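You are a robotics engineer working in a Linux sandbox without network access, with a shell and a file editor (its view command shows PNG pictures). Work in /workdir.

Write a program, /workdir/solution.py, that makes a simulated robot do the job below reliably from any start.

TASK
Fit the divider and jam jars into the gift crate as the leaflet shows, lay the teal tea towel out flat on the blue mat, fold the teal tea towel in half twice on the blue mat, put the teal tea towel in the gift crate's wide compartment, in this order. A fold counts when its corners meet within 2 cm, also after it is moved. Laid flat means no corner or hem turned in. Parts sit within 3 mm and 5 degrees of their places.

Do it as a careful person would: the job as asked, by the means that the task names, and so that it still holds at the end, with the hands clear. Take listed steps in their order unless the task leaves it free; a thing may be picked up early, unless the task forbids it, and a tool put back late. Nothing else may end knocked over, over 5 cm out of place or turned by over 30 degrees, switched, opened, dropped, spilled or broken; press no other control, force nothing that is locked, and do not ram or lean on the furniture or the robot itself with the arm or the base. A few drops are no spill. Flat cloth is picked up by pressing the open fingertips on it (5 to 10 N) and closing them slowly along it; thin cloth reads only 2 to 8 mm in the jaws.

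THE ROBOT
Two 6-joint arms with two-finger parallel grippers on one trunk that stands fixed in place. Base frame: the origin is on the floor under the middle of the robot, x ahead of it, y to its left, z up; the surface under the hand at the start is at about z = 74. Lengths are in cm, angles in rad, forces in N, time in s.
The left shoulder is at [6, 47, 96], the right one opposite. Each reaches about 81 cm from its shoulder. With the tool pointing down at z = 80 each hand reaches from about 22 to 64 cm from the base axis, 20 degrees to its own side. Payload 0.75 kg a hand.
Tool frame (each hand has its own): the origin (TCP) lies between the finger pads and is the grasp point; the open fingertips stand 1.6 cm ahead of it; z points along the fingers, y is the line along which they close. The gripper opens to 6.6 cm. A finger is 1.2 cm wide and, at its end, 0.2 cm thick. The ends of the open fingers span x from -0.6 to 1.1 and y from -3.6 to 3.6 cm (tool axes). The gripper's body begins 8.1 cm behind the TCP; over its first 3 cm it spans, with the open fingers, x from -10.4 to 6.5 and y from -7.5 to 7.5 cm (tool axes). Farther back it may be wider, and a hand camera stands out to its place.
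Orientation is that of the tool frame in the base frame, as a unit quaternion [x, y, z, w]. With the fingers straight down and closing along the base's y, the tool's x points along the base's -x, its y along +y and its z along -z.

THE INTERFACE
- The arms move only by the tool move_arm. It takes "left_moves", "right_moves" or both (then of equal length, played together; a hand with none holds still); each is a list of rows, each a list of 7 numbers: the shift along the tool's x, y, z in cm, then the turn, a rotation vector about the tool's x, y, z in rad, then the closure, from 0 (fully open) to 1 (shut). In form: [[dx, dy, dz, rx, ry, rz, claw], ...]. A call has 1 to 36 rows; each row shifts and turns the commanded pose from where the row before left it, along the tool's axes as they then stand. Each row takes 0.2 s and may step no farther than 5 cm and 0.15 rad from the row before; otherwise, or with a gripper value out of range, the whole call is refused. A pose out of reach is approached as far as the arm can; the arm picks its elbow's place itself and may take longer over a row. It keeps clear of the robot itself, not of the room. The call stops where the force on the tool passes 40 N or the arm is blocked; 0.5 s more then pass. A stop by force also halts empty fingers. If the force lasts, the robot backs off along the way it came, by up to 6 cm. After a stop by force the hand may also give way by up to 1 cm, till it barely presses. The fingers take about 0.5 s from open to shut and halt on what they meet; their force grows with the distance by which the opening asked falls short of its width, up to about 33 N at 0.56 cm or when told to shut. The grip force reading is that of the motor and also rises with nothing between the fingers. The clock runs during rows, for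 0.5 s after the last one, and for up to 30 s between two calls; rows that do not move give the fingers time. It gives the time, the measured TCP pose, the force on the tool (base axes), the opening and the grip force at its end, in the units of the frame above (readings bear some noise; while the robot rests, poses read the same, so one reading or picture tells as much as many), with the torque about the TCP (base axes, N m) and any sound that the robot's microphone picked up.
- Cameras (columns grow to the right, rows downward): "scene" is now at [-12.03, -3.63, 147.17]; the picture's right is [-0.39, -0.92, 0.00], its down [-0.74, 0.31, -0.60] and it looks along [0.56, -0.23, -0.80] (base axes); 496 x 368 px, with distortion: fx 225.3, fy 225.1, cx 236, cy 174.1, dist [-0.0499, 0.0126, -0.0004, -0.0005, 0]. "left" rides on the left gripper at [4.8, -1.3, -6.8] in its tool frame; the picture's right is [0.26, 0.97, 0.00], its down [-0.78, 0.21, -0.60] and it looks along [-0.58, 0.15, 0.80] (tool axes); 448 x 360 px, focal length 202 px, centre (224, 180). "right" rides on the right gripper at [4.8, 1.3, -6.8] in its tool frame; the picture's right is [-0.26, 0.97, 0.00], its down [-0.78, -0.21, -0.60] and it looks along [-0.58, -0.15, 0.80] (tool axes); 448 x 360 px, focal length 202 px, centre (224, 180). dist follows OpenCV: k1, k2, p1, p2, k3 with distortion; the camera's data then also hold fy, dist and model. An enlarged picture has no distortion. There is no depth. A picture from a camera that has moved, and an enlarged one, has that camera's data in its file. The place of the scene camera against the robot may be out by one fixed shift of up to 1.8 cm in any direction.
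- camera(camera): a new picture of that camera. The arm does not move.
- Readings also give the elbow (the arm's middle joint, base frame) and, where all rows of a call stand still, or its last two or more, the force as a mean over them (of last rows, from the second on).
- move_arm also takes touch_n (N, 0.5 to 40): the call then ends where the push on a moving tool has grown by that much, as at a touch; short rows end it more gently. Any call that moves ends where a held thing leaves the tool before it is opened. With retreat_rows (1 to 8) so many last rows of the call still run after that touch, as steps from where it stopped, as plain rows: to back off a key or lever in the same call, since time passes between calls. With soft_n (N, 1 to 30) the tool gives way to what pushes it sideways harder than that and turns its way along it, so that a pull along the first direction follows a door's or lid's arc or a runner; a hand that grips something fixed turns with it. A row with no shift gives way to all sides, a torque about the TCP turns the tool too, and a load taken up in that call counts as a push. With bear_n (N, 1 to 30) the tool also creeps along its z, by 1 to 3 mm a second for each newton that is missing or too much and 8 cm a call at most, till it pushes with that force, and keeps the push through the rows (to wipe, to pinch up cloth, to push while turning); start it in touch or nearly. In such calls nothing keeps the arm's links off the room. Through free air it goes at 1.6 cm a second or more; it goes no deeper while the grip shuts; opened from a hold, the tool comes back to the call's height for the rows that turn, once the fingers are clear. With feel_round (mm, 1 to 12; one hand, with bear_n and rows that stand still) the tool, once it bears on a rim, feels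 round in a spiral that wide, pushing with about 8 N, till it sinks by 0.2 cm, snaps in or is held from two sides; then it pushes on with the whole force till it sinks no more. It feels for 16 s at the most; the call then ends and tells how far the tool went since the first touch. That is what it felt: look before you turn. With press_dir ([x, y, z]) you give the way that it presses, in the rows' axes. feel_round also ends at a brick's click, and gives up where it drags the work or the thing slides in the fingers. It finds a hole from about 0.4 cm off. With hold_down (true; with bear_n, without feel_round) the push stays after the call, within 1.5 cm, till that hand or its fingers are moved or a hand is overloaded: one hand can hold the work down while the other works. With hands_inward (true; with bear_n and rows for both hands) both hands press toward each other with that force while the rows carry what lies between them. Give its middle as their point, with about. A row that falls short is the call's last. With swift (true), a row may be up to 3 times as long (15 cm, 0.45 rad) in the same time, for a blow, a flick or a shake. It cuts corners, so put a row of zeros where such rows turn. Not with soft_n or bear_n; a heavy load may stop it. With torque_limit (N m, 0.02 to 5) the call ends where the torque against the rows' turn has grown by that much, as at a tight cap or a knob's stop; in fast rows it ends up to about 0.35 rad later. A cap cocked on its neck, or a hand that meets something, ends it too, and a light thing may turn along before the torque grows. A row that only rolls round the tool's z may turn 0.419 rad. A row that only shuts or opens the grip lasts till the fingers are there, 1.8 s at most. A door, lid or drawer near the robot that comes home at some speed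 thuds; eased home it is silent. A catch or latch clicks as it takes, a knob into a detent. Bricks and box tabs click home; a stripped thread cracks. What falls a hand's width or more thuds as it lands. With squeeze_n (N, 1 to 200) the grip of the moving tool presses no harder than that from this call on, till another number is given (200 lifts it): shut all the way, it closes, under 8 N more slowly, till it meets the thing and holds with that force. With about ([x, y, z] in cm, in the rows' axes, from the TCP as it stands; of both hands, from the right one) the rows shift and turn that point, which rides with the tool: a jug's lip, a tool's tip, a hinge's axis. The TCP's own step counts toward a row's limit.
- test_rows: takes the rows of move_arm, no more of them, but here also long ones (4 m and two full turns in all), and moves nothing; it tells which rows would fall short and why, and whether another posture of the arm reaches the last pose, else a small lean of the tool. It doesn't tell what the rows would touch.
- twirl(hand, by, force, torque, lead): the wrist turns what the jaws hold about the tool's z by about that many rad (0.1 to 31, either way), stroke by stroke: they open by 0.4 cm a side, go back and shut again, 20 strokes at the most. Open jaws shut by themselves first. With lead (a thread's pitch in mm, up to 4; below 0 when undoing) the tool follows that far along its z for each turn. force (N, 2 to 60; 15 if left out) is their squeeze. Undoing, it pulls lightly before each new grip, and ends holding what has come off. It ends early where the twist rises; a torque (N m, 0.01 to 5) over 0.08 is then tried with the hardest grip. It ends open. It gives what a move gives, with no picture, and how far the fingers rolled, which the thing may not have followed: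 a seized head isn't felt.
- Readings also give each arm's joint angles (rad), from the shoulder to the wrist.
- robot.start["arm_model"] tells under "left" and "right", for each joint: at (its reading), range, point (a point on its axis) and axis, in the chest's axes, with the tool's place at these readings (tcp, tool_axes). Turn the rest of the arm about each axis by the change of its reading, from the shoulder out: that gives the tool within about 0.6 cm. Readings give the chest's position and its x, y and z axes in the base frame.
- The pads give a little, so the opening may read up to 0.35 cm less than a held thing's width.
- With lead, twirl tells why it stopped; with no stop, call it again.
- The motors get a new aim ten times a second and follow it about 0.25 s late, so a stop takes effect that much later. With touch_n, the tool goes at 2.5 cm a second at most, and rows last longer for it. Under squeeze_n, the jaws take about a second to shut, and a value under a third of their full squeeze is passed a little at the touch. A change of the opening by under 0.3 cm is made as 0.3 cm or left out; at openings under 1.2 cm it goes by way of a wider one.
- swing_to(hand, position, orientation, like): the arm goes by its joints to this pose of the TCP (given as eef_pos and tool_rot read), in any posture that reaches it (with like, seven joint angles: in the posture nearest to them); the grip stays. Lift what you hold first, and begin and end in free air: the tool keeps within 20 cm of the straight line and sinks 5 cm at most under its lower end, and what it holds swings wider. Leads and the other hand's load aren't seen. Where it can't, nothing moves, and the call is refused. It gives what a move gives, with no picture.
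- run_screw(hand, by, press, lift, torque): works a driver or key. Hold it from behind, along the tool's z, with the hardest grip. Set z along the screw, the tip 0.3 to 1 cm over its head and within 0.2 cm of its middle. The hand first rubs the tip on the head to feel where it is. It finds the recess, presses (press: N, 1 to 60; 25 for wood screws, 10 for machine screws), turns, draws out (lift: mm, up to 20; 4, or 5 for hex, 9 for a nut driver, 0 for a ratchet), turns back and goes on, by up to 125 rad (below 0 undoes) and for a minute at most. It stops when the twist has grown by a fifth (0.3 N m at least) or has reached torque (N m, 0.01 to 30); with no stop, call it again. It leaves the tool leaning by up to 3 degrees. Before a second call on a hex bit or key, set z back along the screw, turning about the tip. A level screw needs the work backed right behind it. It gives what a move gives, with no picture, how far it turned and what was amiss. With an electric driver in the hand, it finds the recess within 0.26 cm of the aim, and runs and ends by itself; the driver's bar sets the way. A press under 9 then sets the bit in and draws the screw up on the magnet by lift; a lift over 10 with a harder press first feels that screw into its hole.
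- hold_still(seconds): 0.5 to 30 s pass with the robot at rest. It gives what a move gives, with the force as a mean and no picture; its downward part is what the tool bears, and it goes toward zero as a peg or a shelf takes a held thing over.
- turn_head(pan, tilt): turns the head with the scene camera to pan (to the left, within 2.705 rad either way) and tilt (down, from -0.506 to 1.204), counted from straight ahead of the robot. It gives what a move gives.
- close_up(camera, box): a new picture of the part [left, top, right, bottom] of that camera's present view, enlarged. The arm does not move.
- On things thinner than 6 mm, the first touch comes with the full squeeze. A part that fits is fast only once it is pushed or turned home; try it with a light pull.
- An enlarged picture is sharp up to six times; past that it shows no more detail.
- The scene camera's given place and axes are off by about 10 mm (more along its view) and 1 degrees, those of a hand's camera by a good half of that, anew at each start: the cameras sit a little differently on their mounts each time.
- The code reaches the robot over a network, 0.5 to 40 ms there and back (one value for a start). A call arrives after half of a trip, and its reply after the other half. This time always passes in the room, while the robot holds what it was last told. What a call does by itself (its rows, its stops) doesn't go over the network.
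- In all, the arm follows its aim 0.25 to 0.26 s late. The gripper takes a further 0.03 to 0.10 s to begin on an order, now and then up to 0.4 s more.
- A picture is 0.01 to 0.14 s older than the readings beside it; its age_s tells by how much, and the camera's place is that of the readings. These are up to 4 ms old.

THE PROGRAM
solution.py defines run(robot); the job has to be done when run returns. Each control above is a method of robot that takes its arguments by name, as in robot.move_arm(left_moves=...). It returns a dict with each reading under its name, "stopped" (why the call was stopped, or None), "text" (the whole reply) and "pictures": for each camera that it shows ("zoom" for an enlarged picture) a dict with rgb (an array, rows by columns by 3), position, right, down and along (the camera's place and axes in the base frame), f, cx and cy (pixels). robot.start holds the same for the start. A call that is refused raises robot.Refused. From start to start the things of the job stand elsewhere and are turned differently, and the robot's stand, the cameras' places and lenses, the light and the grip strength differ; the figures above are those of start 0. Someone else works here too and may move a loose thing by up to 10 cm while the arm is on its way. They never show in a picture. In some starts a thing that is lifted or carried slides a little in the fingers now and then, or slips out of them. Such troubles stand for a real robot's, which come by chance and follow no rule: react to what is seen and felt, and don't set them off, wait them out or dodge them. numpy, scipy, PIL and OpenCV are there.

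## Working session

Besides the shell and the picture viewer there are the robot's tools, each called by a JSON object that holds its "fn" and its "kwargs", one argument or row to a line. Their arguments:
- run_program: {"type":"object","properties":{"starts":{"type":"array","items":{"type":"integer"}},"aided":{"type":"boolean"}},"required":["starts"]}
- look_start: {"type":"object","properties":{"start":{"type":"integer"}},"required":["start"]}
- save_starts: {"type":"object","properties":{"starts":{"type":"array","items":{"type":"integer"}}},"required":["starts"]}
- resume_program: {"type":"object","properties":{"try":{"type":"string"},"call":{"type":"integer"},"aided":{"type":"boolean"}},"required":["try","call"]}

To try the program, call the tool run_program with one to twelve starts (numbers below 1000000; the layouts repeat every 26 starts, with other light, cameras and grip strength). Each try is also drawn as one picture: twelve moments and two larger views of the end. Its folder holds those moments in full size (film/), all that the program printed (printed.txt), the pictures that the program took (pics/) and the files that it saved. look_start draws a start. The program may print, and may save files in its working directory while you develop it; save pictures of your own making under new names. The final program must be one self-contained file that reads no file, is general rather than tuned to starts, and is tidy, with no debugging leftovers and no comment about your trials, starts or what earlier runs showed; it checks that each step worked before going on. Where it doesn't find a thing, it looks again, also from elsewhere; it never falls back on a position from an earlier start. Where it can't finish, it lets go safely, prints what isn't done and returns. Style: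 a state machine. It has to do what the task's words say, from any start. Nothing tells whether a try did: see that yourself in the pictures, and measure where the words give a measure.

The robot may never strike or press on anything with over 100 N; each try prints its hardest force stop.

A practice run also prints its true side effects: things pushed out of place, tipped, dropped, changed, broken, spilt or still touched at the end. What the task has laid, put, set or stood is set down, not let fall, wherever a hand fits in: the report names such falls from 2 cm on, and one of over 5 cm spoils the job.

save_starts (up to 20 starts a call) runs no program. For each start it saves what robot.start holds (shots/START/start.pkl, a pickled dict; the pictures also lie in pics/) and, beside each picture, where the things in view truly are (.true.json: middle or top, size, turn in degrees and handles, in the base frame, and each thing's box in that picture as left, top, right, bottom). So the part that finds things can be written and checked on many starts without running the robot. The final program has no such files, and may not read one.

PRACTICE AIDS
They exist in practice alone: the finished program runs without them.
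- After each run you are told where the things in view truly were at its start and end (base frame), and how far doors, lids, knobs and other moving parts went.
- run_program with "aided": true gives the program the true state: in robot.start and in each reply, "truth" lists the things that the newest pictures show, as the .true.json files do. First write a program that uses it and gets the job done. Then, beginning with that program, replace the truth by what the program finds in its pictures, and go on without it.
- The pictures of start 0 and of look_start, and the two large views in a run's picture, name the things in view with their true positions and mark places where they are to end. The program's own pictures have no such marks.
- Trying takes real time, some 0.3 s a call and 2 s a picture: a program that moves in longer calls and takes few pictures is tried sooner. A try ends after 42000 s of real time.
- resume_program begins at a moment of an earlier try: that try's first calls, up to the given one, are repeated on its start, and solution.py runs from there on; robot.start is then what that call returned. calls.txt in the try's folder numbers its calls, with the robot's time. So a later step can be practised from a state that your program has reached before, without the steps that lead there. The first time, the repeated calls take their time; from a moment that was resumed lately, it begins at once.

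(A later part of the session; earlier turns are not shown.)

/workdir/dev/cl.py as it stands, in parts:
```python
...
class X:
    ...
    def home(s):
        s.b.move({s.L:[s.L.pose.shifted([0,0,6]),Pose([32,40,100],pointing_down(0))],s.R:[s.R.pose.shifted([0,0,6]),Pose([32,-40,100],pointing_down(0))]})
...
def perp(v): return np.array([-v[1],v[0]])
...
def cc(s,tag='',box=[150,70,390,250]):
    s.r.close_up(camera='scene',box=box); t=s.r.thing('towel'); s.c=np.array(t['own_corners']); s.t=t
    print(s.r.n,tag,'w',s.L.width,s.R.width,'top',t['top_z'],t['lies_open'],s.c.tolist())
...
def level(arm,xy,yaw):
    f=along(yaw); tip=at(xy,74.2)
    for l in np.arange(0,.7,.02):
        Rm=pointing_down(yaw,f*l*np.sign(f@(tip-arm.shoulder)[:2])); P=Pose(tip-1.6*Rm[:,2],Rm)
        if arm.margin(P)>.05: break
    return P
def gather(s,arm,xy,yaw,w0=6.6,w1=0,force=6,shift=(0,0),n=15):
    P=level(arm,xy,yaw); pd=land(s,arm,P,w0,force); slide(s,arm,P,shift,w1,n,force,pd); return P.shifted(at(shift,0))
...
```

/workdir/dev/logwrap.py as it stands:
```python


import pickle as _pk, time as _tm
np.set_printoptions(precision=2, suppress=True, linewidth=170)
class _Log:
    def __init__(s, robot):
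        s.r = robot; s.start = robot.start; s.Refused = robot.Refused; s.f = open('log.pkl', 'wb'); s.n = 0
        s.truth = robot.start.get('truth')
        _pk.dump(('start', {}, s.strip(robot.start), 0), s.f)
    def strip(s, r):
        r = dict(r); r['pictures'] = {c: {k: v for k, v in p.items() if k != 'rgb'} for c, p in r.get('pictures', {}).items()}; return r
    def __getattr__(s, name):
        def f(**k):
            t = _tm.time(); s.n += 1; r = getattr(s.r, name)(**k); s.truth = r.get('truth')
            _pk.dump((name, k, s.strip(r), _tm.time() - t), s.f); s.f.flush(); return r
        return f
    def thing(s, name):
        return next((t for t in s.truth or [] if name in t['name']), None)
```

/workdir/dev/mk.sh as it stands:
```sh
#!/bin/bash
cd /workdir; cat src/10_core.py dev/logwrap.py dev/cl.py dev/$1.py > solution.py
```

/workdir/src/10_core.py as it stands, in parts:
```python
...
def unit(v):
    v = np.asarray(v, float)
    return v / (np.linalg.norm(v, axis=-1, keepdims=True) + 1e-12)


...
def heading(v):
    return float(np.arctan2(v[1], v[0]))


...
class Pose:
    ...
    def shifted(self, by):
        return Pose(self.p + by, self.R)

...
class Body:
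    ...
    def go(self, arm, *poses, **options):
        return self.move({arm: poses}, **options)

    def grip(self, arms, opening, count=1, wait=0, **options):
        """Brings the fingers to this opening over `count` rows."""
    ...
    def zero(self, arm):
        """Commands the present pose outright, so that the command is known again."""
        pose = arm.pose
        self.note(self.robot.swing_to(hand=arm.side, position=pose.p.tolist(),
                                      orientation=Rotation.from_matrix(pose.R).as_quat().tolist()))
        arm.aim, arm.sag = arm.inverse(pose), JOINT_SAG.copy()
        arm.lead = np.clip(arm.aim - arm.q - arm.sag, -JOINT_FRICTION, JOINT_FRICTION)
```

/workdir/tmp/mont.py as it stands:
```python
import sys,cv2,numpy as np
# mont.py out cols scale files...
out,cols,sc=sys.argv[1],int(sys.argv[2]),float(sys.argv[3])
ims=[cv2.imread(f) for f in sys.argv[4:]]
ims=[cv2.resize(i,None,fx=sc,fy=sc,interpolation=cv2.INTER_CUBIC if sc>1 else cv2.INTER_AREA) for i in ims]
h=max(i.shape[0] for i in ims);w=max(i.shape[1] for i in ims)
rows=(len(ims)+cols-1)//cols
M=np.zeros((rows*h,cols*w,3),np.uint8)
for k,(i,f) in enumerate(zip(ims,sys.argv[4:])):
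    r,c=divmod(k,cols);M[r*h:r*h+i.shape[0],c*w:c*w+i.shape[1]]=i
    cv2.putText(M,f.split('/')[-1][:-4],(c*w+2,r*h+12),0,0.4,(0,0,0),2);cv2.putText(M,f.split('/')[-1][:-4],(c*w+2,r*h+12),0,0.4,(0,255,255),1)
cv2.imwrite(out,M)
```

{"fn": "resume_program", "kwargs": {
  "try": "runs/021_start0",
  "call": 123,
  "aided": true
}}

```text
start 0: the program ran to its end; ended at 220 s after 29 calls; force stops 0; side effects: none; picture: runs/026_start0/film.png
truly, at the start (base frame, cm): crate divider middle [51.5, -46.5, 77.0], turned 170.0 degrees; strawberry jam jar middle [39.1, -49.0, 78.0], turned 170.0 degrees; quince jam jar middle [44.8, -54.3, 78.0], turned 170.0 degrees; gooseberry jam jar middle [40.6, -40.1, 78.0], turned 170.0 degrees; rhubarb jam jar middle [47.7, -37.0, 78.0], turned 170.0 degrees; blackberry jam jar middle [46.2, -45.6, 78.0], turned 170.0 degrees; teal tea towel middle [45.3, 19.8, 75.5], its own corners [[56.1, 5.2, 74.1], [66.2, 19.0, 74.1], [25.9, 18.1, 74.1], [34.6, 8.8, 74.1]], 37% lying open; blue mat top [45.0, -7.0, 74.0], turned -90.0 degrees; gift crate's wide compartment top [45.5, -45.5, 74.6], turned 170.0 degrees; gift crate middle [49.0, -46.1, 76.1], turned 170.0 degrees
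truly, at the end (base frame, cm): crate divider middle [51.5, -46.5, 77.0], turned 170.0 degrees; strawberry jam jar middle [39.1, -49.0, 78.0], turned 170.0 degrees; quince jam jar middle [44.8, -54.3, 78.0], turned 170.0 degrees; gooseberry jam jar middle [40.6, -40.1, 78.0], turned 170.0 degrees; rhubarb jam jar middle [47.7, -37.0, 78.0], turned 170.0 degrees; blackberry jam jar middle [46.2, -45.6, 78.0], turned 170.0 degrees; teal tea towel middle [41.9, -1.4, 74.9], its own corners [[32.8, 6.4, 74.3], [33.7, 5.2, 74.5], [34.6, 4.8, 75.8], [35.5, 5.7, 74.8]], 22% lying open; blue mat top [45.0, -7.0, 74.0], turned -90.0 degrees; gift crate's wide compartment top [45.5, -45.5, 74.6], turned 170.0 degrees; gift crate middle [49.0, -46.1, 76.1], turned 170.0 degrees
3  w 3.96 4.03 top 75.7 0.51 [[32.9, 27.7, 74.7], [34.7, 28.1, 74.6], [36.5, -17.1, 74.3], [36.5, -17.6, 74.1]]
16 held w 3.96 0.4 top 78.4 0.47 [[32.8, 26.5, 74.6], [33.9, 25.7, 74.5], [40.3, -17.8, 74.7], [39.2, -18.0, 74.1]]
19 up w 3.96 0.4 top 101.1 0.29 [[33.7, 6.5, 74.5], [34.6, 5.2, 74.6], [36.5, -22.3, 97.2], [35.6, -22.4, 96.0]]
[40.14  4.62] [0.01 1.  ]
21 over w 3.96 0.4 top 82.0 0.22 [[33.7, 6.4, 74.6], [34.5, 5.1, 74.6], [37.9, 0.5, 77.4], [37.3, 0.4, 76.1]]
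23 down w 3.96 0.4 top 79.1 0.22 [[33.3, 6.5, 74.5], [34.2, 5.2, 74.6], [37.8, 3.0, 76.0], [36.6, 4.4, 75.1]]
29 rel w 3.96 6.59 top 78.8 0.22 [[32.8, 6.4, 74.3], [33.7, 5.2, 74.5], [34.6, 4.8, 75.8], [35.5, 5.7, 74.8]]
```

```bash
cd /workdir; D=$(ls -d runs/* | tail -1); python3 tmp/mont.py tmp/m.png 5 0.6 $(ls $D/pics/*.png | grep -v '/000' | tail -n 10)
```

```text
(no output)
```

View /workdir/tmp/m.png

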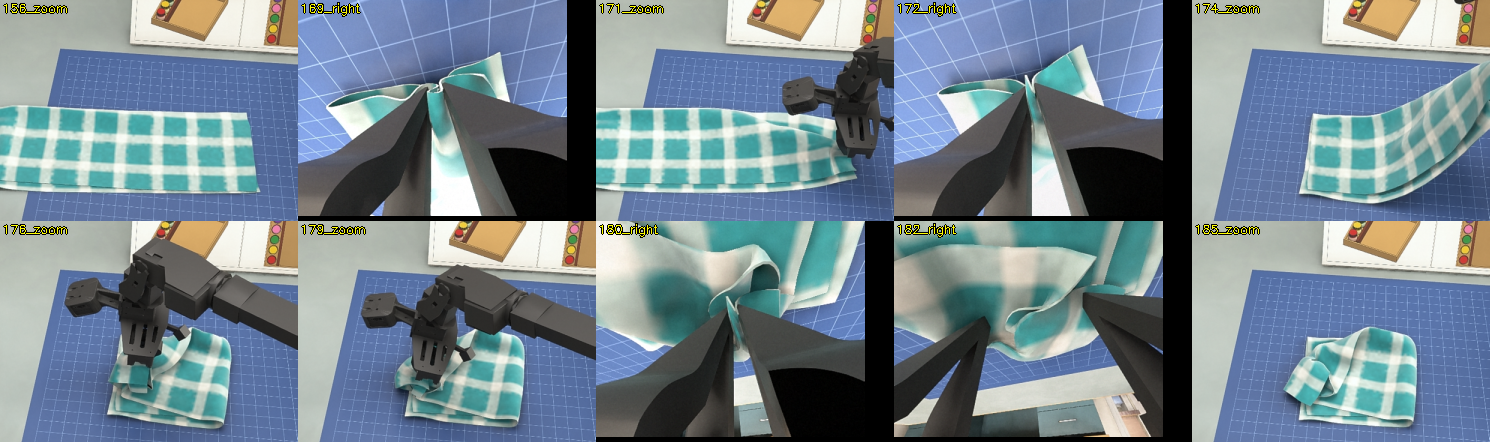

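```bash
cd /workdir; cat > dev/e21.py <<'E'
OFF=7.0
def run(robot):
    x=X(robot); b=x.b; L,R=b.arms
    for a in b.arms: b.zero(a)
    B=[190,120,310,210]; W=[170,40,350,210]
    cc(x,box=B)
    c=x.c[:,:2]; u=unit(c[0]+c[1]-c[2]-c[3]); n=-perp(u); e=(c[2]+c[3])/2+OFF*n
    P=gather(x,R,e+1.2*u,heading(u),force=8)
    b.go(R,P.shifted([0,0,3]),step=1); cc(x,'held',B)
    G=lambda xy,z,yaw=np.pi: level(R,xy,yaw).shifted([0,0,z])
    b.go(R,G(e,10,1.6),G([44,-12],30,1.6),G([50,-12],46,2.4),G([54,-12],47),step=2); cc(x,'up',W)
    b.go(R,G([53,-12],43),G([50,-12],39),G([30,-12],23),step=1.5); cc(x,'half',W)
    c=x.c[:,:2]; u=unit(c[0]+c[1]-np.array([60,-24+2*OFF])); n=-perp(u); t=(c[0]+c[1])/2+OFF*n-1.2*u; print(t,u); yaw=heading(-u)
    b.go(R,G(t-21*u,20,yaw),G(t-10*u,12,yaw),G(t-3*u,5,yaw),step=1.5); cc(x,'over',B)
    b.go(R,G(t,1,yaw),step=1); cc(x,'down',B); x.r.camera(camera='right')
    b.grip([R],6.6,count=6); x.r.camera(camera='right'); b.go(R,G(t,8,yaw)); x.home(); cc(x,'rel',B)
E
dev/mk.sh e21
```

```text
(no output)
```

{"fn": "resume_program", "kwargs": {
  "try": "runs/021_start0",
  "call": 123,
  "aided": true
}}

```text
start 0: the program ran to its end; ended at 227 s after 25 calls; force stops 0; side effects: none; picture: runs/027_start0/film.png
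truly, at the start (base frame, cm): crate divider middle [51.5, -46.5, 77.0], turned 170.0 degrees; strawberry jam jar middle [39.1, -49.0, 78.0], turned 170.0 degrees; quince jam jar middle [44.8, -54.3, 78.0], turned 170.0 degrees; gooseberry jam jar middle [40.6, -40.1, 78.0], turned 170.0 degrees; rhubarb jam jar middle [47.7, -37.0, 78.0], turned 170.0 degrees; blackberry jam jar middle [46.2, -45.6, 78.0], turned 170.0 degrees; teal tea towel middle [45.3, 19.8, 75.5], its own corners [[56.1, 5.2, 74.1], [66.2, 19.0, 74.1], [25.9, 18.1, 74.1], [34.6, 8.8, 74.1]], 37% lying open; blue mat top [45.0, -7.0, 74.0], turned -90.0 degrees; gift crate's wide compartment top [45.5, -45.5, 74.6], turned 170.0 degrees; gift crate middle [49.0, -46.1, 76.1], turned 170.0 degrees
truly, at the end (base frame, cm): crate divider middle [51.5, -46.5, 77.0], turned 170.0 degrees; strawberry jam jar middle [39.1, -49.0, 78.0], turned 170.0 degrees; quince jam jar middle [44.8, -54.3, 78.0], turned 170.0 degrees; gooseberry jam jar middle [40.6, -40.1, 78.0], turned 170.0 degrees; rhubarb jam jar middle [47.7, -37.0, 78.0], turned 170.0 degrees; blackberry jam jar middle [46.2, -45.6, 78.0], turned 170.0 degrees; teal tea towel middle [28.8, -7.4, 75.1], its own corners [[34.7, -5.5, 74.1], [34.9, -11.2, 74.3], [30.6, -11.8, 74.5], [26.9, 2.8, 76.2]], 28% lying open; blue mat top [45.0, -7.0, 74.0], turned -90.0 degrees; gift crate's wide compartment top [45.5, -45.5, 74.6], turned 170.0 degrees; gift crate middle [49.0, -46.1, 76.1], turned 170.0 degrees
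3  w 3.96 4.03 top 75.7 0.51 [[32.9, 27.7, 74.7], [34.7, 28.1, 74.6], [36.5, -17.1, 74.3], [36.5, -17.6, 74.1]]
   stop 11 d): the held thing left the tool; the comm
11 held w 3.96 0.97 top 77.8 0.48 [[32.7, 27.1, 74.6], [34.5, 27.6, 74.6], [39.5, -17.6, 74.6], [38.7, -17.8, 74.1]]
13 up w 3.96 0.29 top 114.4 0.18 [[35.0, -5.6, 74.5], [35.9, -11.6, 74.4], [46.8, -19.8, 108.5], [46.8, -12.3, 90.9]]
15 half w 3.96 0.29 top 100.5 0.18 [[35.0, -5.6, 74.4], [35.8, -11.6, 74.3], [34.7, -8.7, 94.4], [43.1, -2.9, 79.5]]
[ 30.52 -13.76] [ 0.83 -0.55]
17 over w 3.96 0.29 top 80.9 0.29 [[34.7, -5.5, 74.1], [35.0, -11.3, 74.3], [30.5, -12.6, 74.5], [26.9, 2.8, 76.4]]
19 down w 3.96 0.29 top 78.9 0.28 [[34.7, -5.5, 74.1], [34.8, -11.2, 74.3], [30.3, -11.9, 74.3], [27.0, 2.6, 76.2]]
25 rel w 3.96 6.59 top 78.5 0.28 [[34.7, -5.5, 74.1], [34.9, -11.2, 74.3], [30.6, -11.8, 74.5], [26.9, 2.8, 76.2]]
```

```bash
cd /workdir; D=$(ls -d runs/* | tail -1); python3 tmp/mont.py tmp/m.png 4 0.65 $(ls $D/pics/*.png | grep -v '/000' | tail -n 8)
```

```text
(no output)
```

```bash
cd /workdir; ls; ls dev src; wc -l src/* dev/cl.py; cat src/10_core.py
```

```text
dev
pics
runs
shots
solution.py
src
start0
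tmp
dev:
ba1.py
ba2.py
cl.py
e1.py
e10.py
e11.py
e12.py
e13.py
e14.py
e15.py
e16.py
e17.py
e18.py
e19.py
e2.py
e20.py
e21.py
e3.py
e4.py
e5.py
e6.py
e7.py
e8.py
e9.py
exlib.py
fr.py
kin0.py
last.sh
lay.py
logwrap.py
mk.sh
rib.py
showlog.py
util.py

src:
10_core.py
  254 src/10_core.py
  204 dev/cl.py
  458 total
import cv2
import numpy as np
from scipy import ndimage
from scipy.optimize import least_squares
from scipy.spatial.transform import Rotation

TABLE_Z = 74.0
UP = np.array([0.0, 0.0, 1.0])


class Retry(Exception):
    """A step did not work; the state machine decides what to try next."""


# ---------------------------------------------------------------- geometry

def unit(v):
    v = np.asarray(v, float)
    return v / (np.linalg.norm(v, axis=-1, keepdims=True) + 1e-12)


def dist(a, b):
    return float(np.linalg.norm(np.subtract(a, b)))


def wrap(angle):
    return (angle + np.pi) % (2 * np.pi) - np.pi


def heading(v):
    return float(np.arctan2(v[1], v[0]))


def along(angle):
    return np.array([np.cos(angle), np.sin(angle)])


def at(xy, z):
    return np.array([xy[0], xy[1], z], float)


def turn(rotvec):
    return Rotation.from_rotvec(rotvec).as_matrix()


def rotvec_of(matrix):
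    return Rotation.from_matrix(matrix).as_rotvec()


def rot_y(angle):
    c, s = np.cos(angle), np.sin(angle)
    return np.array([[c, 0, s], [0, 1, 0], [-s, 0, c]])


def rot_z(angle):
    c, s = np.cos(angle), np.sin(angle)
    return np.array([[c, -s, 0], [s, c, 0], [0, 0, 1]])


def pointing_down(yaw, lean=(0.0, 0.0)):
    """Tool axes with the hand camera facing `yaw`; the fingertips lean toward the vector `lean` by its length."""
    return turn([lean[1], -lean[0], 0.0]) @ rot_z(yaw) @ np.diag([-1.0, 1.0, -1.0])


class Pose:
    """A rigid frame: origin p and axes R (columns)."""

    def __init__(self, p=(0.0, 0.0, 0.0), R=np.eye(3)):
        self.p, self.R = np.array(p, float), np.array(R, float)

    def __matmul__(self, other):
        return Pose(self.p + self.R @ other.p, self.R @ other.R)

    def __call__(self, points):
        return np.asarray(points, float) @ self.R.T + self.p

    def inv(self):
        return Pose(-self.R.T @ self.p, self.R.T)

    def shifted(self, by):
        return Pose(self.p + by, self.R)

    def nudged(self, x):
        """This frame turned by x[:3] and shifted by x[3:], both in its own axes."""
        return self @ Pose(x[3:], turn(x[:3]))

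    def offset_from(self, other):
        d = other.inv() @ self
        return np.r_[rotvec_of(d.R), d.p]

    @property
    def yaw(self):
        return heading(self.R[:, 0])


# ---------------------------------------------------------------- arms

UPPER_ARM = np.array([5.955, 0.0, 30.0])
FOREARM, HAND_LENGTH = 30.0, 19.97
FINGERTIP = 1.6
FULL_OPENING = 6.6
JOINT_LOW = np.array([-2.9, -1.7, 0.50, -2.0, 0.15, -2.9])
JOINT_HIGH = np.array([2.9, 1.18, 3.0, 2.0, 2.14, 2.9])
JOINT_FRICTION = np.array([0.0025, 0.014, 0.0065, 0.0025, 0.0035, 0.0035])
JOINT_SAG = np.array([0.0, -0.020, -0.005, 0.0, 0.0, 0.0])
MAX_ROWS = 36


class Arm:
    """Kinematics and state of one arm. Its joints trail the command by their friction, which `rows` leads."""

    def __init__(self, side, start):
        self.side = side
        model = start["arm_model"][side]
        self.shoulder = np.add(start["chest position"], model["point"][1])
        mirror = np.sign(model["axis"][0][2])
        self.signs = np.array([mirror, 1, 1, mirror, 1, mirror])
        self.claw = 0.0
        self.read(start)
        self.aim = self.q.copy()
        self.sag = JOINT_SAG.copy()
        self.lead = np.zeros(6)

    def forward(self, q):
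        upper = rot_z(q[0]) @ rot_y(q[1])
        fore = upper @ rot_y(q[2])
        R = fore @ rot_z(q[3]) @ rot_y(q[4]) @ rot_z(q[5])
        return Pose(self.shoulder + upper @ UPPER_ARM + FOREARM * fore[:, 2] + HAND_LENGTH * R[:, 2], R)

    def inverse(self, pose):
        w = pose.p - HAND_LENGTH * pose.R[:, 2] - self.shoulder
        upper, crank = np.linalg.norm(UPPER_ARM), np.arctan2(UPPER_ARM[0], UPPER_ARM[2])
        bend = np.arccos(np.clip((w @ w - upper ** 2 - FOREARM ** 2) / (2 * upper * FOREARM), -1, 1))
        lift = np.arctan2(np.hypot(w[0], w[1]), w[2]) - np.arctan2(FOREARM * np.sin(bend),
                                                                   upper + FOREARM * np.cos(bend))
        q = [heading(w), lift - crank, bend + crank]
        m = (rot_z(q[0]) @ rot_y(q[1] + q[2])).T @ pose.R
        return np.array(q + [np.arctan2(m[1, 2], m[0, 2]), np.arccos(np.clip(m[2, 2], -1, 1)),
                             np.arctan2(m[2, 1], -m[2, 0])])

    def margin(self, pose):
        """How far (rad) the nearest joint stays from its end at this pose; below zero it is out of reach."""
        q = self.inverse(pose)
        return float(np.minimum(q - JOINT_LOW, JOINT_HIGH - q).min())

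    def read(self, reply):
        self.q = np.delete(reply[self.side + "_joint angles"], 2) * self.signs
        self.pose = Pose(reply[self.side + "_eef_pos"], self.forward(self.q).R)
        self.width = reply[self.side + "_width"]
        self.force = np.array(reply[self.side + "_ft_force"])

    def learn_sag(self):
        """After a move through free air: whatever the joints trail beyond their friction is sag."""
        self.sag = self.aim - self.q - self.lead

    def line(self, a, b, count):
        """Poses on the straight line from a to b, turning the way the joints would."""
        qa, qb = self.inverse(a), self.inverse(b)
        return [Pose(a.p + t * (b.p - a.p), self.forward(qa + t * (qb - qa)).R)
                for t in np.arange(1, count + 1) / count]

    def steps(self, a, b, step):
        spin = np.abs(self.inverse(b) - self.inverse(a))
        angle = max(np.linalg.norm(rotvec_of(a.R.T @ b.R)), spin[5] - spin[0])
        return max(1, int(np.ceil(max(dist(a.p, b.p) / step, angle / min(0.11, 0.06 * step)))))

    def rows(self, poses, claw):
        """The rows that take the tool through these poses."""
        rows, here, q = [], self.forward(self.aim), self.inverse(self.pose)
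        trim = self.q - q + self.sag
        for pose in poses:
            goal = self.inverse(pose)
            need = goal - q
            self.lead = np.where(np.abs(need) > 0.0007, np.sign(need) * JOINT_FRICTION, self.lead)
            q = goal
            self.aim = goal + trim + self.lead
            there = self.forward(self.aim)
            x = there.offset_from(here)
            parts = int(max(np.linalg.norm(x[:3]) / 0.149, np.linalg.norm(x[3:]) / 4.95)) + 1
            for k in range(parts):
                rows.append([*turn(-x[:3] * k / parts) @ x[3:] / parts, *x[:3] / parts, claw])
            here = there
        self.claw = claw
        return [[float(v) for v in row] for row in rows]


def claw_for(opening):
    return float(np.clip(1 - opening / FULL_OPENING, 0, 1))


class Body:
    """The robot's two arms and head."""

    def __init__(self, robot):
        self.robot = robot
        self.left, self.right = Arm("left", robot.start), Arm("right", robot.start)
        self.arms = (self.left, self.right)
        self.reply = robot.start

    def note(self, reply):
        self.reply = reply
        for arm in self.arms:
            arm.read(reply)
        return reply

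    def send(self, rows, **options):
        """Plays {arm: rows}; gives the reason for a stop, or None."""
        count = max(len(r) for r in rows.values())
        rows = {arm.side + "_moves": r + [[0.0] * 6 + [arm.claw]] * (count - len(r)) for arm, r in rows.items()}
        for first in range(0, count, MAX_ROWS):
            reply = self.robot.move_arm(**{k: r[first:first + MAX_ROWS] for k, r in rows.items()}, **options)
            if reply["stopped"]:
                break
        self.note(reply)
        if reply["stopped"]:
            for arm in self.arms:
                arm.aim = arm.q.copy()
        return reply["stopped"]

    def move(self, routes, step=3.5, opening=None, free=True, **options):
        """Takes each arm of {arm: [poses]} through its poses on straight lines, all in step."""
        paths = {arm: [] for arm in routes}
        last = {arm: arm.pose for arm in routes}
        for goals in zip(*routes.values()):
            count = max(arm.steps(last[arm], goal, step) for arm, goal in zip(routes, goals))
            for arm, goal in zip(routes, goals):
                paths[arm] += arm.line(last[arm], goal, count)
                last[arm] = goal
        stopped = self.send({arm: arm.rows(path, arm.claw if opening is None else claw_for(opening))
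                             for arm, path in paths.items()}, **options)
        if free and not stopped:
            for arm in routes:
                arm.learn_sag()
        return stopped

    def go(self, arm, *poses, **options):
        return self.move({arm: poses}, **options)

    def grip(self, arms, opening, count=1, wait=0, **options):
        """Brings the fingers to this opening over `count` rows."""
        rows = {}
        for arm in arms:
            claws = np.linspace(arm.claw, claw_for(opening), count + 1)[1:].tolist() + [claw_for(opening)] * wait
            rows[arm] = [[0.0] * 6 + [claw] for claw in claws]
            arm.claw = claws[-1]
        return self.send(rows, **options)

    def zero(self, arm):
        """Commands the present pose outright, so that the command is known again."""
        pose = arm.pose
        self.note(self.robot.swing_to(hand=arm.side, position=pose.p.tolist(),
                                      orientation=Rotation.from_matrix(pose.R).as_quat().tolist()))
        arm.aim, arm.sag = arm.inverse(pose), JOINT_SAG.copy()
        arm.lead = np.clip(arm.aim - arm.q - arm.sag, -JOINT_FRICTION, JOINT_FRICTION)
```

```bash
cd /workdir; cat dev/cl.py; cat dev/logwrap.py; cat dev/mk.sh; cat dev/util.py; cat dev/last.sh
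```

```text
def reach(arm,tip,yaw,lmin=0):
    tip=np.array(tip,float)
    for l in np.arange(lmin,1.1,.02):
        Rm=pointing_down(yaw,l*unit((tip-arm.shoulder)[:2])); P=Pose(tip-FINGERTIP*Rm[:,2],Rm)
        if arm.margin(P)>.05: return P
    print('unreachable',tip)
class X:
    def __init__(s,robot):
        s.r=_Log(robot); s.b=Body(s.r); s.L,s.R=s.b.arms
        for a in s.b.arms: a.claw=claw_for(a.width) if a.width>1 else 1.
    def snap(s,tag='',box=[150,70,390,250]):
        s.r.close_up(camera='scene',box=box); t=s.r.thing('towel')
        print(s.r.n,tag,'w',s.L.width,s.R.width,t and [v for k,v in t.items() if k not in('name','box','corners')])
        if t: s.c=np.array(t['own_corners']); s.t=t
    def pinch(s,arm,xy,yaw,opening=3,force=6,count=10,pic=True,lift=4,lmin=0):
        b=s.b; P=reach(arm,at(xy,74.2),yaw,lmin)
        b.go(arm,P.shifted([0,0,10]),P.shifted([0,0,3]),opening=opening)
        b.go(arm,P.shifted([0,0,1.5]),step=1)
        st=b.go(arm,P.shifted([0,0,-1]),step=.3,free=False,touch_n=6); o=f'touch {arm.pose.p-P.p} {arm.force} {str(st)[:60]}'
        b.grip([arm],opening,count=4,bear_n=force); o+=f' bear {arm.pose.p-P.p} {arm.force}'
        if pic: s.r.camera(camera=arm.side)
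        b.grip([arm],0,count=count,wait=2,bear_n=force); o+=f' shut {arm.pose.p-P.p} {arm.force} w {arm.width}'
        if pic: s.r.camera(camera=arm.side)
        b.go(arm,P.shifted([0,0,lift]),step=1); o+=f' lift {arm.pose.p-P.p} w {arm.width}'
        if pic: s.r.camera(camera=arm.side)
        print(o); return arm.width>.08
    def both(s,pl,pr,yl=-.6,yr=.6,**k):
        st=s.b.move({s.L:[reach(s.L,p,yl) for p in np.reshape(pl,(-1,3))],s.R:[reach(s.R,p,yr) for p in np.reshape(pr,(-1,3))]},**k); s.snap(str(st))
    def home(s):
        s.b.move({s.L:[s.L.pose.shifted([0,0,6]),Pose([32,40,100],pointing_down(0))],s.R:[s.R.pose.shifted([0,0,6]),Pose([32,-40,100],pointing_down(0))]})
    def sweep(s,arm,edge,out,yaw,inside=3,opening=6,force=6,count=10,lift=5,roll=0,frac=1,pic=1):
        """pin `inside` cm in from the edge point, sweep from outside"""
        b=s.b; out=unit(out); pin=np.array(edge)-out*inside; mid=pin+out*opening/2
        P=reach(arm,at(mid,74.2),yaw)
        if roll:
            Rm=turn(roll*np.array([-out[1],out[0],0]))@P.R; P=Pose(at(mid,74.2+abs(np.sin(roll))*opening/2)-1.6*Rm[:,2],Rm)
        b.go(arm,P.shifted([0,0,10]),P.shifted([0,0,3]),opening=opening)
        b.go(arm,P.shifted([0,0,1.5]),step=1)
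        st=b.go(arm,P.shifted([0,0,-1]),step=.3,free=False,touch_n=6)
        b.grip([arm],opening,count=4,bear_n=force); o=f'bear {arm.pose.p-P.p}'
        if pic: s.r.camera(camera=arm.side)
        Rc=arm.forward(arm.aim).R; d=Rc.T@at(-out*frac*opening/2/count,0)
        rows=[[*map(float,d),0,0,0,float(c)] for c in np.linspace(arm.claw,1,count+1)[1:]]+[[0,0,0,0,0,0,1]]*2
        arm.aim=arm.inverse(arm.forward(arm.aim).shifted(at(-out*frac*opening/2,0))); arm.claw=1
        b.send({arm:rows},bear_n=force); o+=f' shut {arm.pose.p-P.p} w {arm.width}'
        if pic>1: s.r.camera(camera=arm.side)
        s.held=P.shifted(at(-out*frac*opening/2,0))
        b.go(arm,s.held.shifted([0,0,lift]),step=1); o+=f' lift w {arm.width}'
        if pic: s.r.camera(camera=arm.side)
        print(o); return arm.width>.08
    def zoom(s,P,w=25):
        p=s.cam; d=np.array(P)-p['position']; z=d@p['along']; u,v=p['cx']+p['f']*(d@p['right'])/z,p['cy']+p['f']*(d@p['down'])/z
        s.snap(box=[int(u-w),int(v-.75*w),int(u+w),int(v+.75*w)])
    def scene(s): s.cam=s.r.camera(camera='scene')['pictures']['scene']
    def scoop(s,arm,edge,out,yaw,roll=.3,opening=4,gap=1.5,slide=0,close_at=3,force=5,watch=0,lift=4,rate=.3):
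        """lower fingertip starts `gap` outside the edge, slides `slide` with open jaws, then goes on to `close_at` inside while shutting"""
        b=s.b; out=at(unit(out),0); E=at(edge,74.2)
        P=reach(arm,E,yaw); side=np.array([-out[1],out[0],0])
        lean=P.R[:,2]@side
        Rm=pointing_down(yaw,(-out*roll+side*lean)[:2])
        if arm.margin(Pose(P.p,Rm))<0: print('margin',arm.margin(Pose(P.p,Rm)))
        yo=Rm[:,1]*np.sign(Rm[:,1]@out)
        pose=lambda d,w: Pose(E+out*d-yo*w/2-1.6*Rm[:,2],Rm)
        P=pose(gap,opening)
        b.go(arm,P.shifted([0,0,10]),P.shifted([0,0,3]),opening=opening)
        b.go(arm,P.shifted([0,0,1.2]),step=1)
        b.go(arm,P.shifted([0,0,-1]),step=.3,free=False,touch_n=6)
        pd=(Rm.T@-UP).tolist()
        b.grip([arm],opening,count=4,bear_n=force,press_dir=pd); o=f'bear {arm.pose.p-P.p}'
        n1=int(slide/rate); n2=int(max((gap-slide+close_at)/rate,opening/rate/1.5))
        st=[(gap-slide*k/n1,opening) for k in range(1,n1+1)]+[(gap-slide+(-close_at-gap+slide)*k/n2,opening*(1-k/n2)) for k in range(1,n2+1)]
        rows=[];last=P
        for d,w in st:
            Q=pose(d,w); rows.append([*map(float,Rm.T@(Q.p-last.p)),0,0,0,claw_for(w)]); last=Q
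        rows+=[[0,0,0,0,0,0,1]]*2
        for part in np.array_split(np.arange(len(rows)),max(1,watch)):
            b.send({arm:[rows[i] for i in part]},bear_n=force,press_dir=pd)
            if watch: s.r.close_up(camera=arm.side,box=[134,70,314,214])
        arm.aim=arm.inverse(arm.forward(arm.aim).shifted(last.p-P.p)); arm.claw=1
        o+=f' shut {arm.pose.p-last.p} w {arm.width}'
        s.held=last
        b.go(arm,last.shifted([0,0,lift]),step=1); o+=f' lift w {arm.width}'
        s.r.close_up(camera=arm.side,box=[134,70,314,214])
        print(o); return arm.width>.08

def perp(v): return np.array([-v[1],v[0]])
def hand(arm,tip,out,yaw,roll,w=0):
    """pose with the fingertip on the `out` side at `tip`, tips pointing inward by roll; leans on as far as reach needs"""
    o=at(out,0)
    for l in np.arange(0,.7,.02):
        r=unit((np.array(tip)-arm.shoulder)[:2]); sd=perp(out)*np.sign(perp(out)@r)
        lean=-np.array(out)*roll+(sd*l if l<.3 else sd*.3+r*(l-.3))
        Rm=pointing_down(yaw,lean); yo=Rm[:,1]*np.sign(Rm[:,1]@o)
        P=Pose(tip-yo*w/2-1.6*Rm[:,2],Rm)
        if arm.margin(P)>.05: return P
    print('unreachable',tip); return P
def scoop(s,arm,edge,out,yaw,roll=.25,opening=6,gap=1.5,depth=3,force=5,lift=2):
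    b=s.b; out=unit(out); o=at(out,0); E=at(edge,74.2)
    Rm=hand(arm,E-o*depth,out,yaw,roll).R; yo=Rm[:,1]*np.sign(Rm[:,1]@o)
    pose=lambda d,w: Pose(E+o*d-yo*w/2-1.6*Rm[:,2],Rm)
    P=pose(gap,opening)
    b.go(arm,P.shifted([0,0,10]),P.shifted([0,0,3]),opening=opening)
    b.go(arm,P.shifted([0,0,1.2]),step=1)
    b.go(arm,P.shifted([0,0,-1]),step=.3,free=False,touch_n=6)
    pd=(Rm.T@-UP).tolist()
    b.grip([arm],opening,count=4,bear_n=force,press_dir=pd); t=f'bear {arm.pose.p-P.p}'
    rows=[];last=P;n=15
    for k in range(1,n+1):
        w=opening*(1-k/n); Q=pose(gap-(gap+depth)*k/n,w); rows.append([*map(float,Rm.T@(Q.p-last.p)),0,0,0,claw_for(w)]); last=Q
    st=b.send({arm:rows+[[0,0,0,0,0,0,1]]*2},bear_n=force,press_dir=pd); t+=f' {str(st)[:90]} F {arm.force}'
    arm.aim=arm.inverse(arm.forward(arm.aim).shifted(last.p-P.p)); arm.claw=1
    t+=f' shut {arm.pose.p-last.p} w {arm.width}'; tip=arm.pose([0,0,1.6])
    b.go(arm,arm.pose.shifted([0,0,lift]),step=1); print(t,'lift w',arm.width)
    s.r.close_up(camera=arm.side,box=[104,30,344,222])
    return tip
def let_go(s,arms,out,opening=4):
    b=s.b; o=at(out,0)
    rows={}
    for a in arms:
        path=[a.pose.shifted(o*opening/2*k/6) for k in range(1,7)]
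        r=a.rows(path,1)
        for k,row in enumerate(r): row[6]=claw_for(opening*(k+1)/len(r))
        a.claw=r[-1][6]; rows[a]=r
    b.send(rows)
    b.move({a:[a.pose.shifted(o*1+[0,0,1.5]),a.pose.shifted(o*2+[0,0,6])] for a in arms},step=1)
def plough(s,arm,entry,goal,out,yaw,roll=.4,opening=5,gap=1.5,depth=2,final=3,force=2,lift=2,watch=True):
    b=s.b; out=unit(out); o=at(out,0); E=at(entry,74.2); G=at(goal,74.2)
    Rm=hand(arm,G-o*depth,out,yaw,roll).R; yo=Rm[:,1]*np.sign(Rm[:,1]@o)
    pose=lambda T,w: Pose(T-yo*w/2-1.6*Rm[:,2],Rm)
    P=pose(E+o*gap,opening)
    b.go(arm,P.shifted([0,0,10]),P.shifted([0,0,3]),opening=opening)
    b.go(arm,P.shifted([0,0,1.2]),step=1)
    b.go(arm,P.shifted([0,0,-1]),step=.3,free=False,touch_n=6)
    pd=(Rm.T@-UP).tolist()
    b.grip([arm],opening,count=4,bear_n=force,press_dir=pd); t=f'bear {arm.pose.p-P.p}'
    last=P; T0,w0=E+o*gap,opening
    for T,w,n in ((E-o*depth,opening,8),((E+G)/2-o*depth,opening,10),(G-o*depth,opening,10),(G-o*final,0,10)):
        rows=[]
        for k in range(1,n+1):
            ww=w0+(w-w0)*k/n; Q=pose(T0+(T-T0)*k/n,ww); rows.append([*map(float,Rm.T@(Q.p-last.p)),0,0,0,claw_for(ww)]); last=Q
        st=b.send({arm:rows},bear_n=force,press_dir=pd); T0,w0=T,w
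        if st: print(st[:80])
        if watch: s.r.camera(camera=arm.side)
    arm.aim=arm.inverse(arm.forward(arm.aim).shifted(last.p-P.p)); arm.claw=1
    t+=f' shut {arm.pose.p-last.p} w {arm.width}'; tip=arm.pose([0,0,1.6])
    b.go(arm,arm.pose.shifted([0,0,lift]),step=1); print(t,'lift w',arm.width)
    s.r.camera(camera=arm.side)
    return tip
def pinch2(s,jobs,roll=0,force=8,count=20,opening=6.6,wait=2):
    """jobs: {arm:(xy,yaw)}; roll>0: tips lean along +y of the tool"""
    b=s.b; Ps={}
    for arm,(xy,yaw) in jobs.items():
        f=along(yaw); n=perp(f); tip=at(xy,74.2)
        for l in np.arange(0,.7,.02):
            Rm=pointing_down(yaw,n*(roll[arm] if isinstance(roll,dict) else roll)+f*l*np.sign(f@(tip-arm.shoulder)[:2])); P=Pose(tip-1.6*Rm[:,2],Rm)
            if arm.margin(P)>.05: break
        Ps[arm]=P
    b.move({a:[P.shifted([0,0,10]),P.shifted([0,0,3])] for a,P in Ps.items()},opening=opening)
    for a,P in Ps.items():
        b.go(a,P.shifted([0,0,1.5]),step=1)
        b.go(a,P.shifted([0,0,-1]),step=.3,free=False,touch_n=6)
    b.grip(list(Ps),opening,count=4,bear_n=force); t=' '.join(f'bear {a.pose.p-P.p} {np.degrees(rotvec_of(P.R.T@a.pose.R))}' for a,P in Ps.items())
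    st=b.grip(list(Ps),0,count=count,wait=wait,bear_n=force); t+=' '.join(f' shut {a.pose.p-P.p} {a.width}' for a,P in Ps.items())
    print(t,str(st)[:70]); return Ps
def cc(s,tag='',box=[150,70,390,250]):
    s.r.close_up(camera='scene',box=box); t=s.r.thing('towel'); s.c=np.array(t['own_corners']); s.t=t
    print(s.r.n,tag,'w',s.L.width,s.R.width,'top',t['top_z'],t['lies_open'],s.c.tolist())
def land(s,arm,P,opening,force=5):
    """tool to pose P (tips on the table), pressing"""
    b=s.b
    far=dist(arm.pose.p,P.p)>12
    b.go(arm,*([P.shifted([0,0,8])] if far else []),P.shifted([0,0,2.5]),opening=opening)
    b.go(arm,P.shifted([0,0,1.2]),step=.7)
    for k in range(6):
        if arm.pose.p[2]-P.p[2]<.3: break
        b.go(arm,P.shifted([0,0,-.2]),step=.3,free=False,touch_n=6)
    pd=(P.R.T@-UP).tolist()
    b.grip([arm],opening,count=4,bear_n=force,press_dir=pd)
    return pd
def slide(s,arm,P,shift,w1,n,force,pd):
    b=s.b; c0=arm.claw; d=P.R.T@at(shift,0)/n; k=0
    rows=[[*map(float,d),0,0,0,float(c)] for c in np.linspace(c0,claw_for(w1),n+1)[1:]]+[[0,0,0,0,0,0,claw_for(w1)]]*2
    while rows:
        aim=arm.aim; st=b.send({arm:rows},bear_n=force,press_dir=pd)
        if not st: break
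        k=int(st.split('row ')[1].split()[0]); print('   stop',k,st[28:70]); rows=rows[k:]
    if not k: arm.aim=arm.inverse(arm.forward(arm.aim).shifted(at(shift,0)))
    arm.claw=claw_for(w1)
def level(arm,xy,yaw):
    f=along(yaw); tip=at(xy,74.2)
    for l in np.arange(0,.7,.02):
        Rm=pointing_down(yaw,f*l*np.sign(f@(tip-arm.shoulder)[:2])); P=Pose(tip-1.6*Rm[:,2],Rm)
        if arm.margin(P)>.05: break
    return P
def gather(s,arm,xy,yaw,w0=6.6,w1=0,force=6,shift=(0,0),n=15):
    P=level(arm,xy,yaw); pd=land(s,arm,P,w0,force); slide(s,arm,P,shift,w1,n,force,pd); return P.shifted(at(shift,0))
def scoop(s,arm,edge,out,yaw,roll=.25,opening=6,gap=1.5,depth=3,force=4,lift=2):
    b=s.b; out=unit(out); o=at(out,0); E=at(edge,74.2)
    Rm=hand(arm,E-o*depth,out,yaw,roll).R; yo=Rm[:,1]*np.sign(Rm[:,1]@o)
    pose=lambda d,w: Pose(E+o*d-yo*w/2-1.6*Rm[:,2],Rm)
    P=pose(gap,opening); Q=pose(-depth,0); pd=land(s,arm,P,opening,force)
    slide(s,arm,P,(Q.p-P.p)[:2],0,15,force,pd); tip=arm.pose([0,0,1.6])
    b.go(arm,Q.shifted([0,0,lift]),step=1); print('scoop w',arm.width)
    s.r.close_up(camera=arm.side,box=[104,30,344,222]); return tip


import pickle as _pk, time as _tm
np.set_printoptions(precision=2, suppress=True, linewidth=170)
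class _Log:
    def __init__(s, robot):
        s.r = robot; s.start = robot.start; s.Refused = robot.Refused; s.f = open('log.pkl', 'wb'); s.n = 0
        s.truth = robot.start.get('truth')
        _pk.dump(('start', {}, s.strip(robot.start), 0), s.f)
    def strip(s, r):
        r = dict(r); r['pictures'] = {c: {k: v for k, v in p.items() if k != 'rgb'} for c, p in r.get('pictures', {}).items()}; return r
    def __getattr__(s, name):
        def f(**k):
            t = _tm.time(); s.n += 1; r = getattr(s.r, name)(**k); s.truth = r.get('truth')
            _pk.dump((name, k, s.strip(r), _tm.time() - t), s.f); s.f.flush(); return r
        return f
    def thing(s, name):
        return next((t for t in s.truth or [] if name in t['name']), None)
#!/bin/bash
cd /workdir; cat src/10_core.py dev/logwrap.py dev/cl.py dev/$1.py > solution.py
import pickle,json,glob,os,numpy as np,cv2
from scipy.spatial.transform import Rotation as Rot
np.set_printoptions(precision=2,suppress=True,linewidth=170)
def readlog(run):
    f=open(run+'/log.pkl','rb');L=[]
    while True:
        try:L.append(pickle.load(f))
        except Exception:break
    return L
def loadpic(f):
    p=json.load(open(f[:-4]+'.json'))
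    p={k:(np.array(v,float) if isinstance(v,list) else v) for k,v in p.items()}
    p['rgb']=cv2.imread(f)[:,:,::-1].copy();return p
def pics(run):
    """pictures with the last readings before them"""
    L=readlog(run);fs=[f for f in sorted(glob.glob(run+'/pics/*.png'),key=lambda f:int(os.path.basename(f).split('_')[0])) if not os.path.basename(f).startswith('000')]
    out=[];last=L[0][2];i=0
    for n,k,r,t in L[1:]:
        if 'right_eef_pos' in r:last=r
        if r.get('pictures'):
            p=loadpic(fs[i]);p['file']=fs[i];p['state']=last;p['cam']=k.get('camera');p['truth']=r.get('truth');i+=1;out.append(p)
    return out
#!/bin/bash
# montage of the last run's pictures
D=$(ls -d runs/* | tail -1); python3 tmp/mont.py tmp/m.png ${1:-5} ${2:-0.6} $(ls $D/pics/*${3}*.png | grep -v '/000')
```

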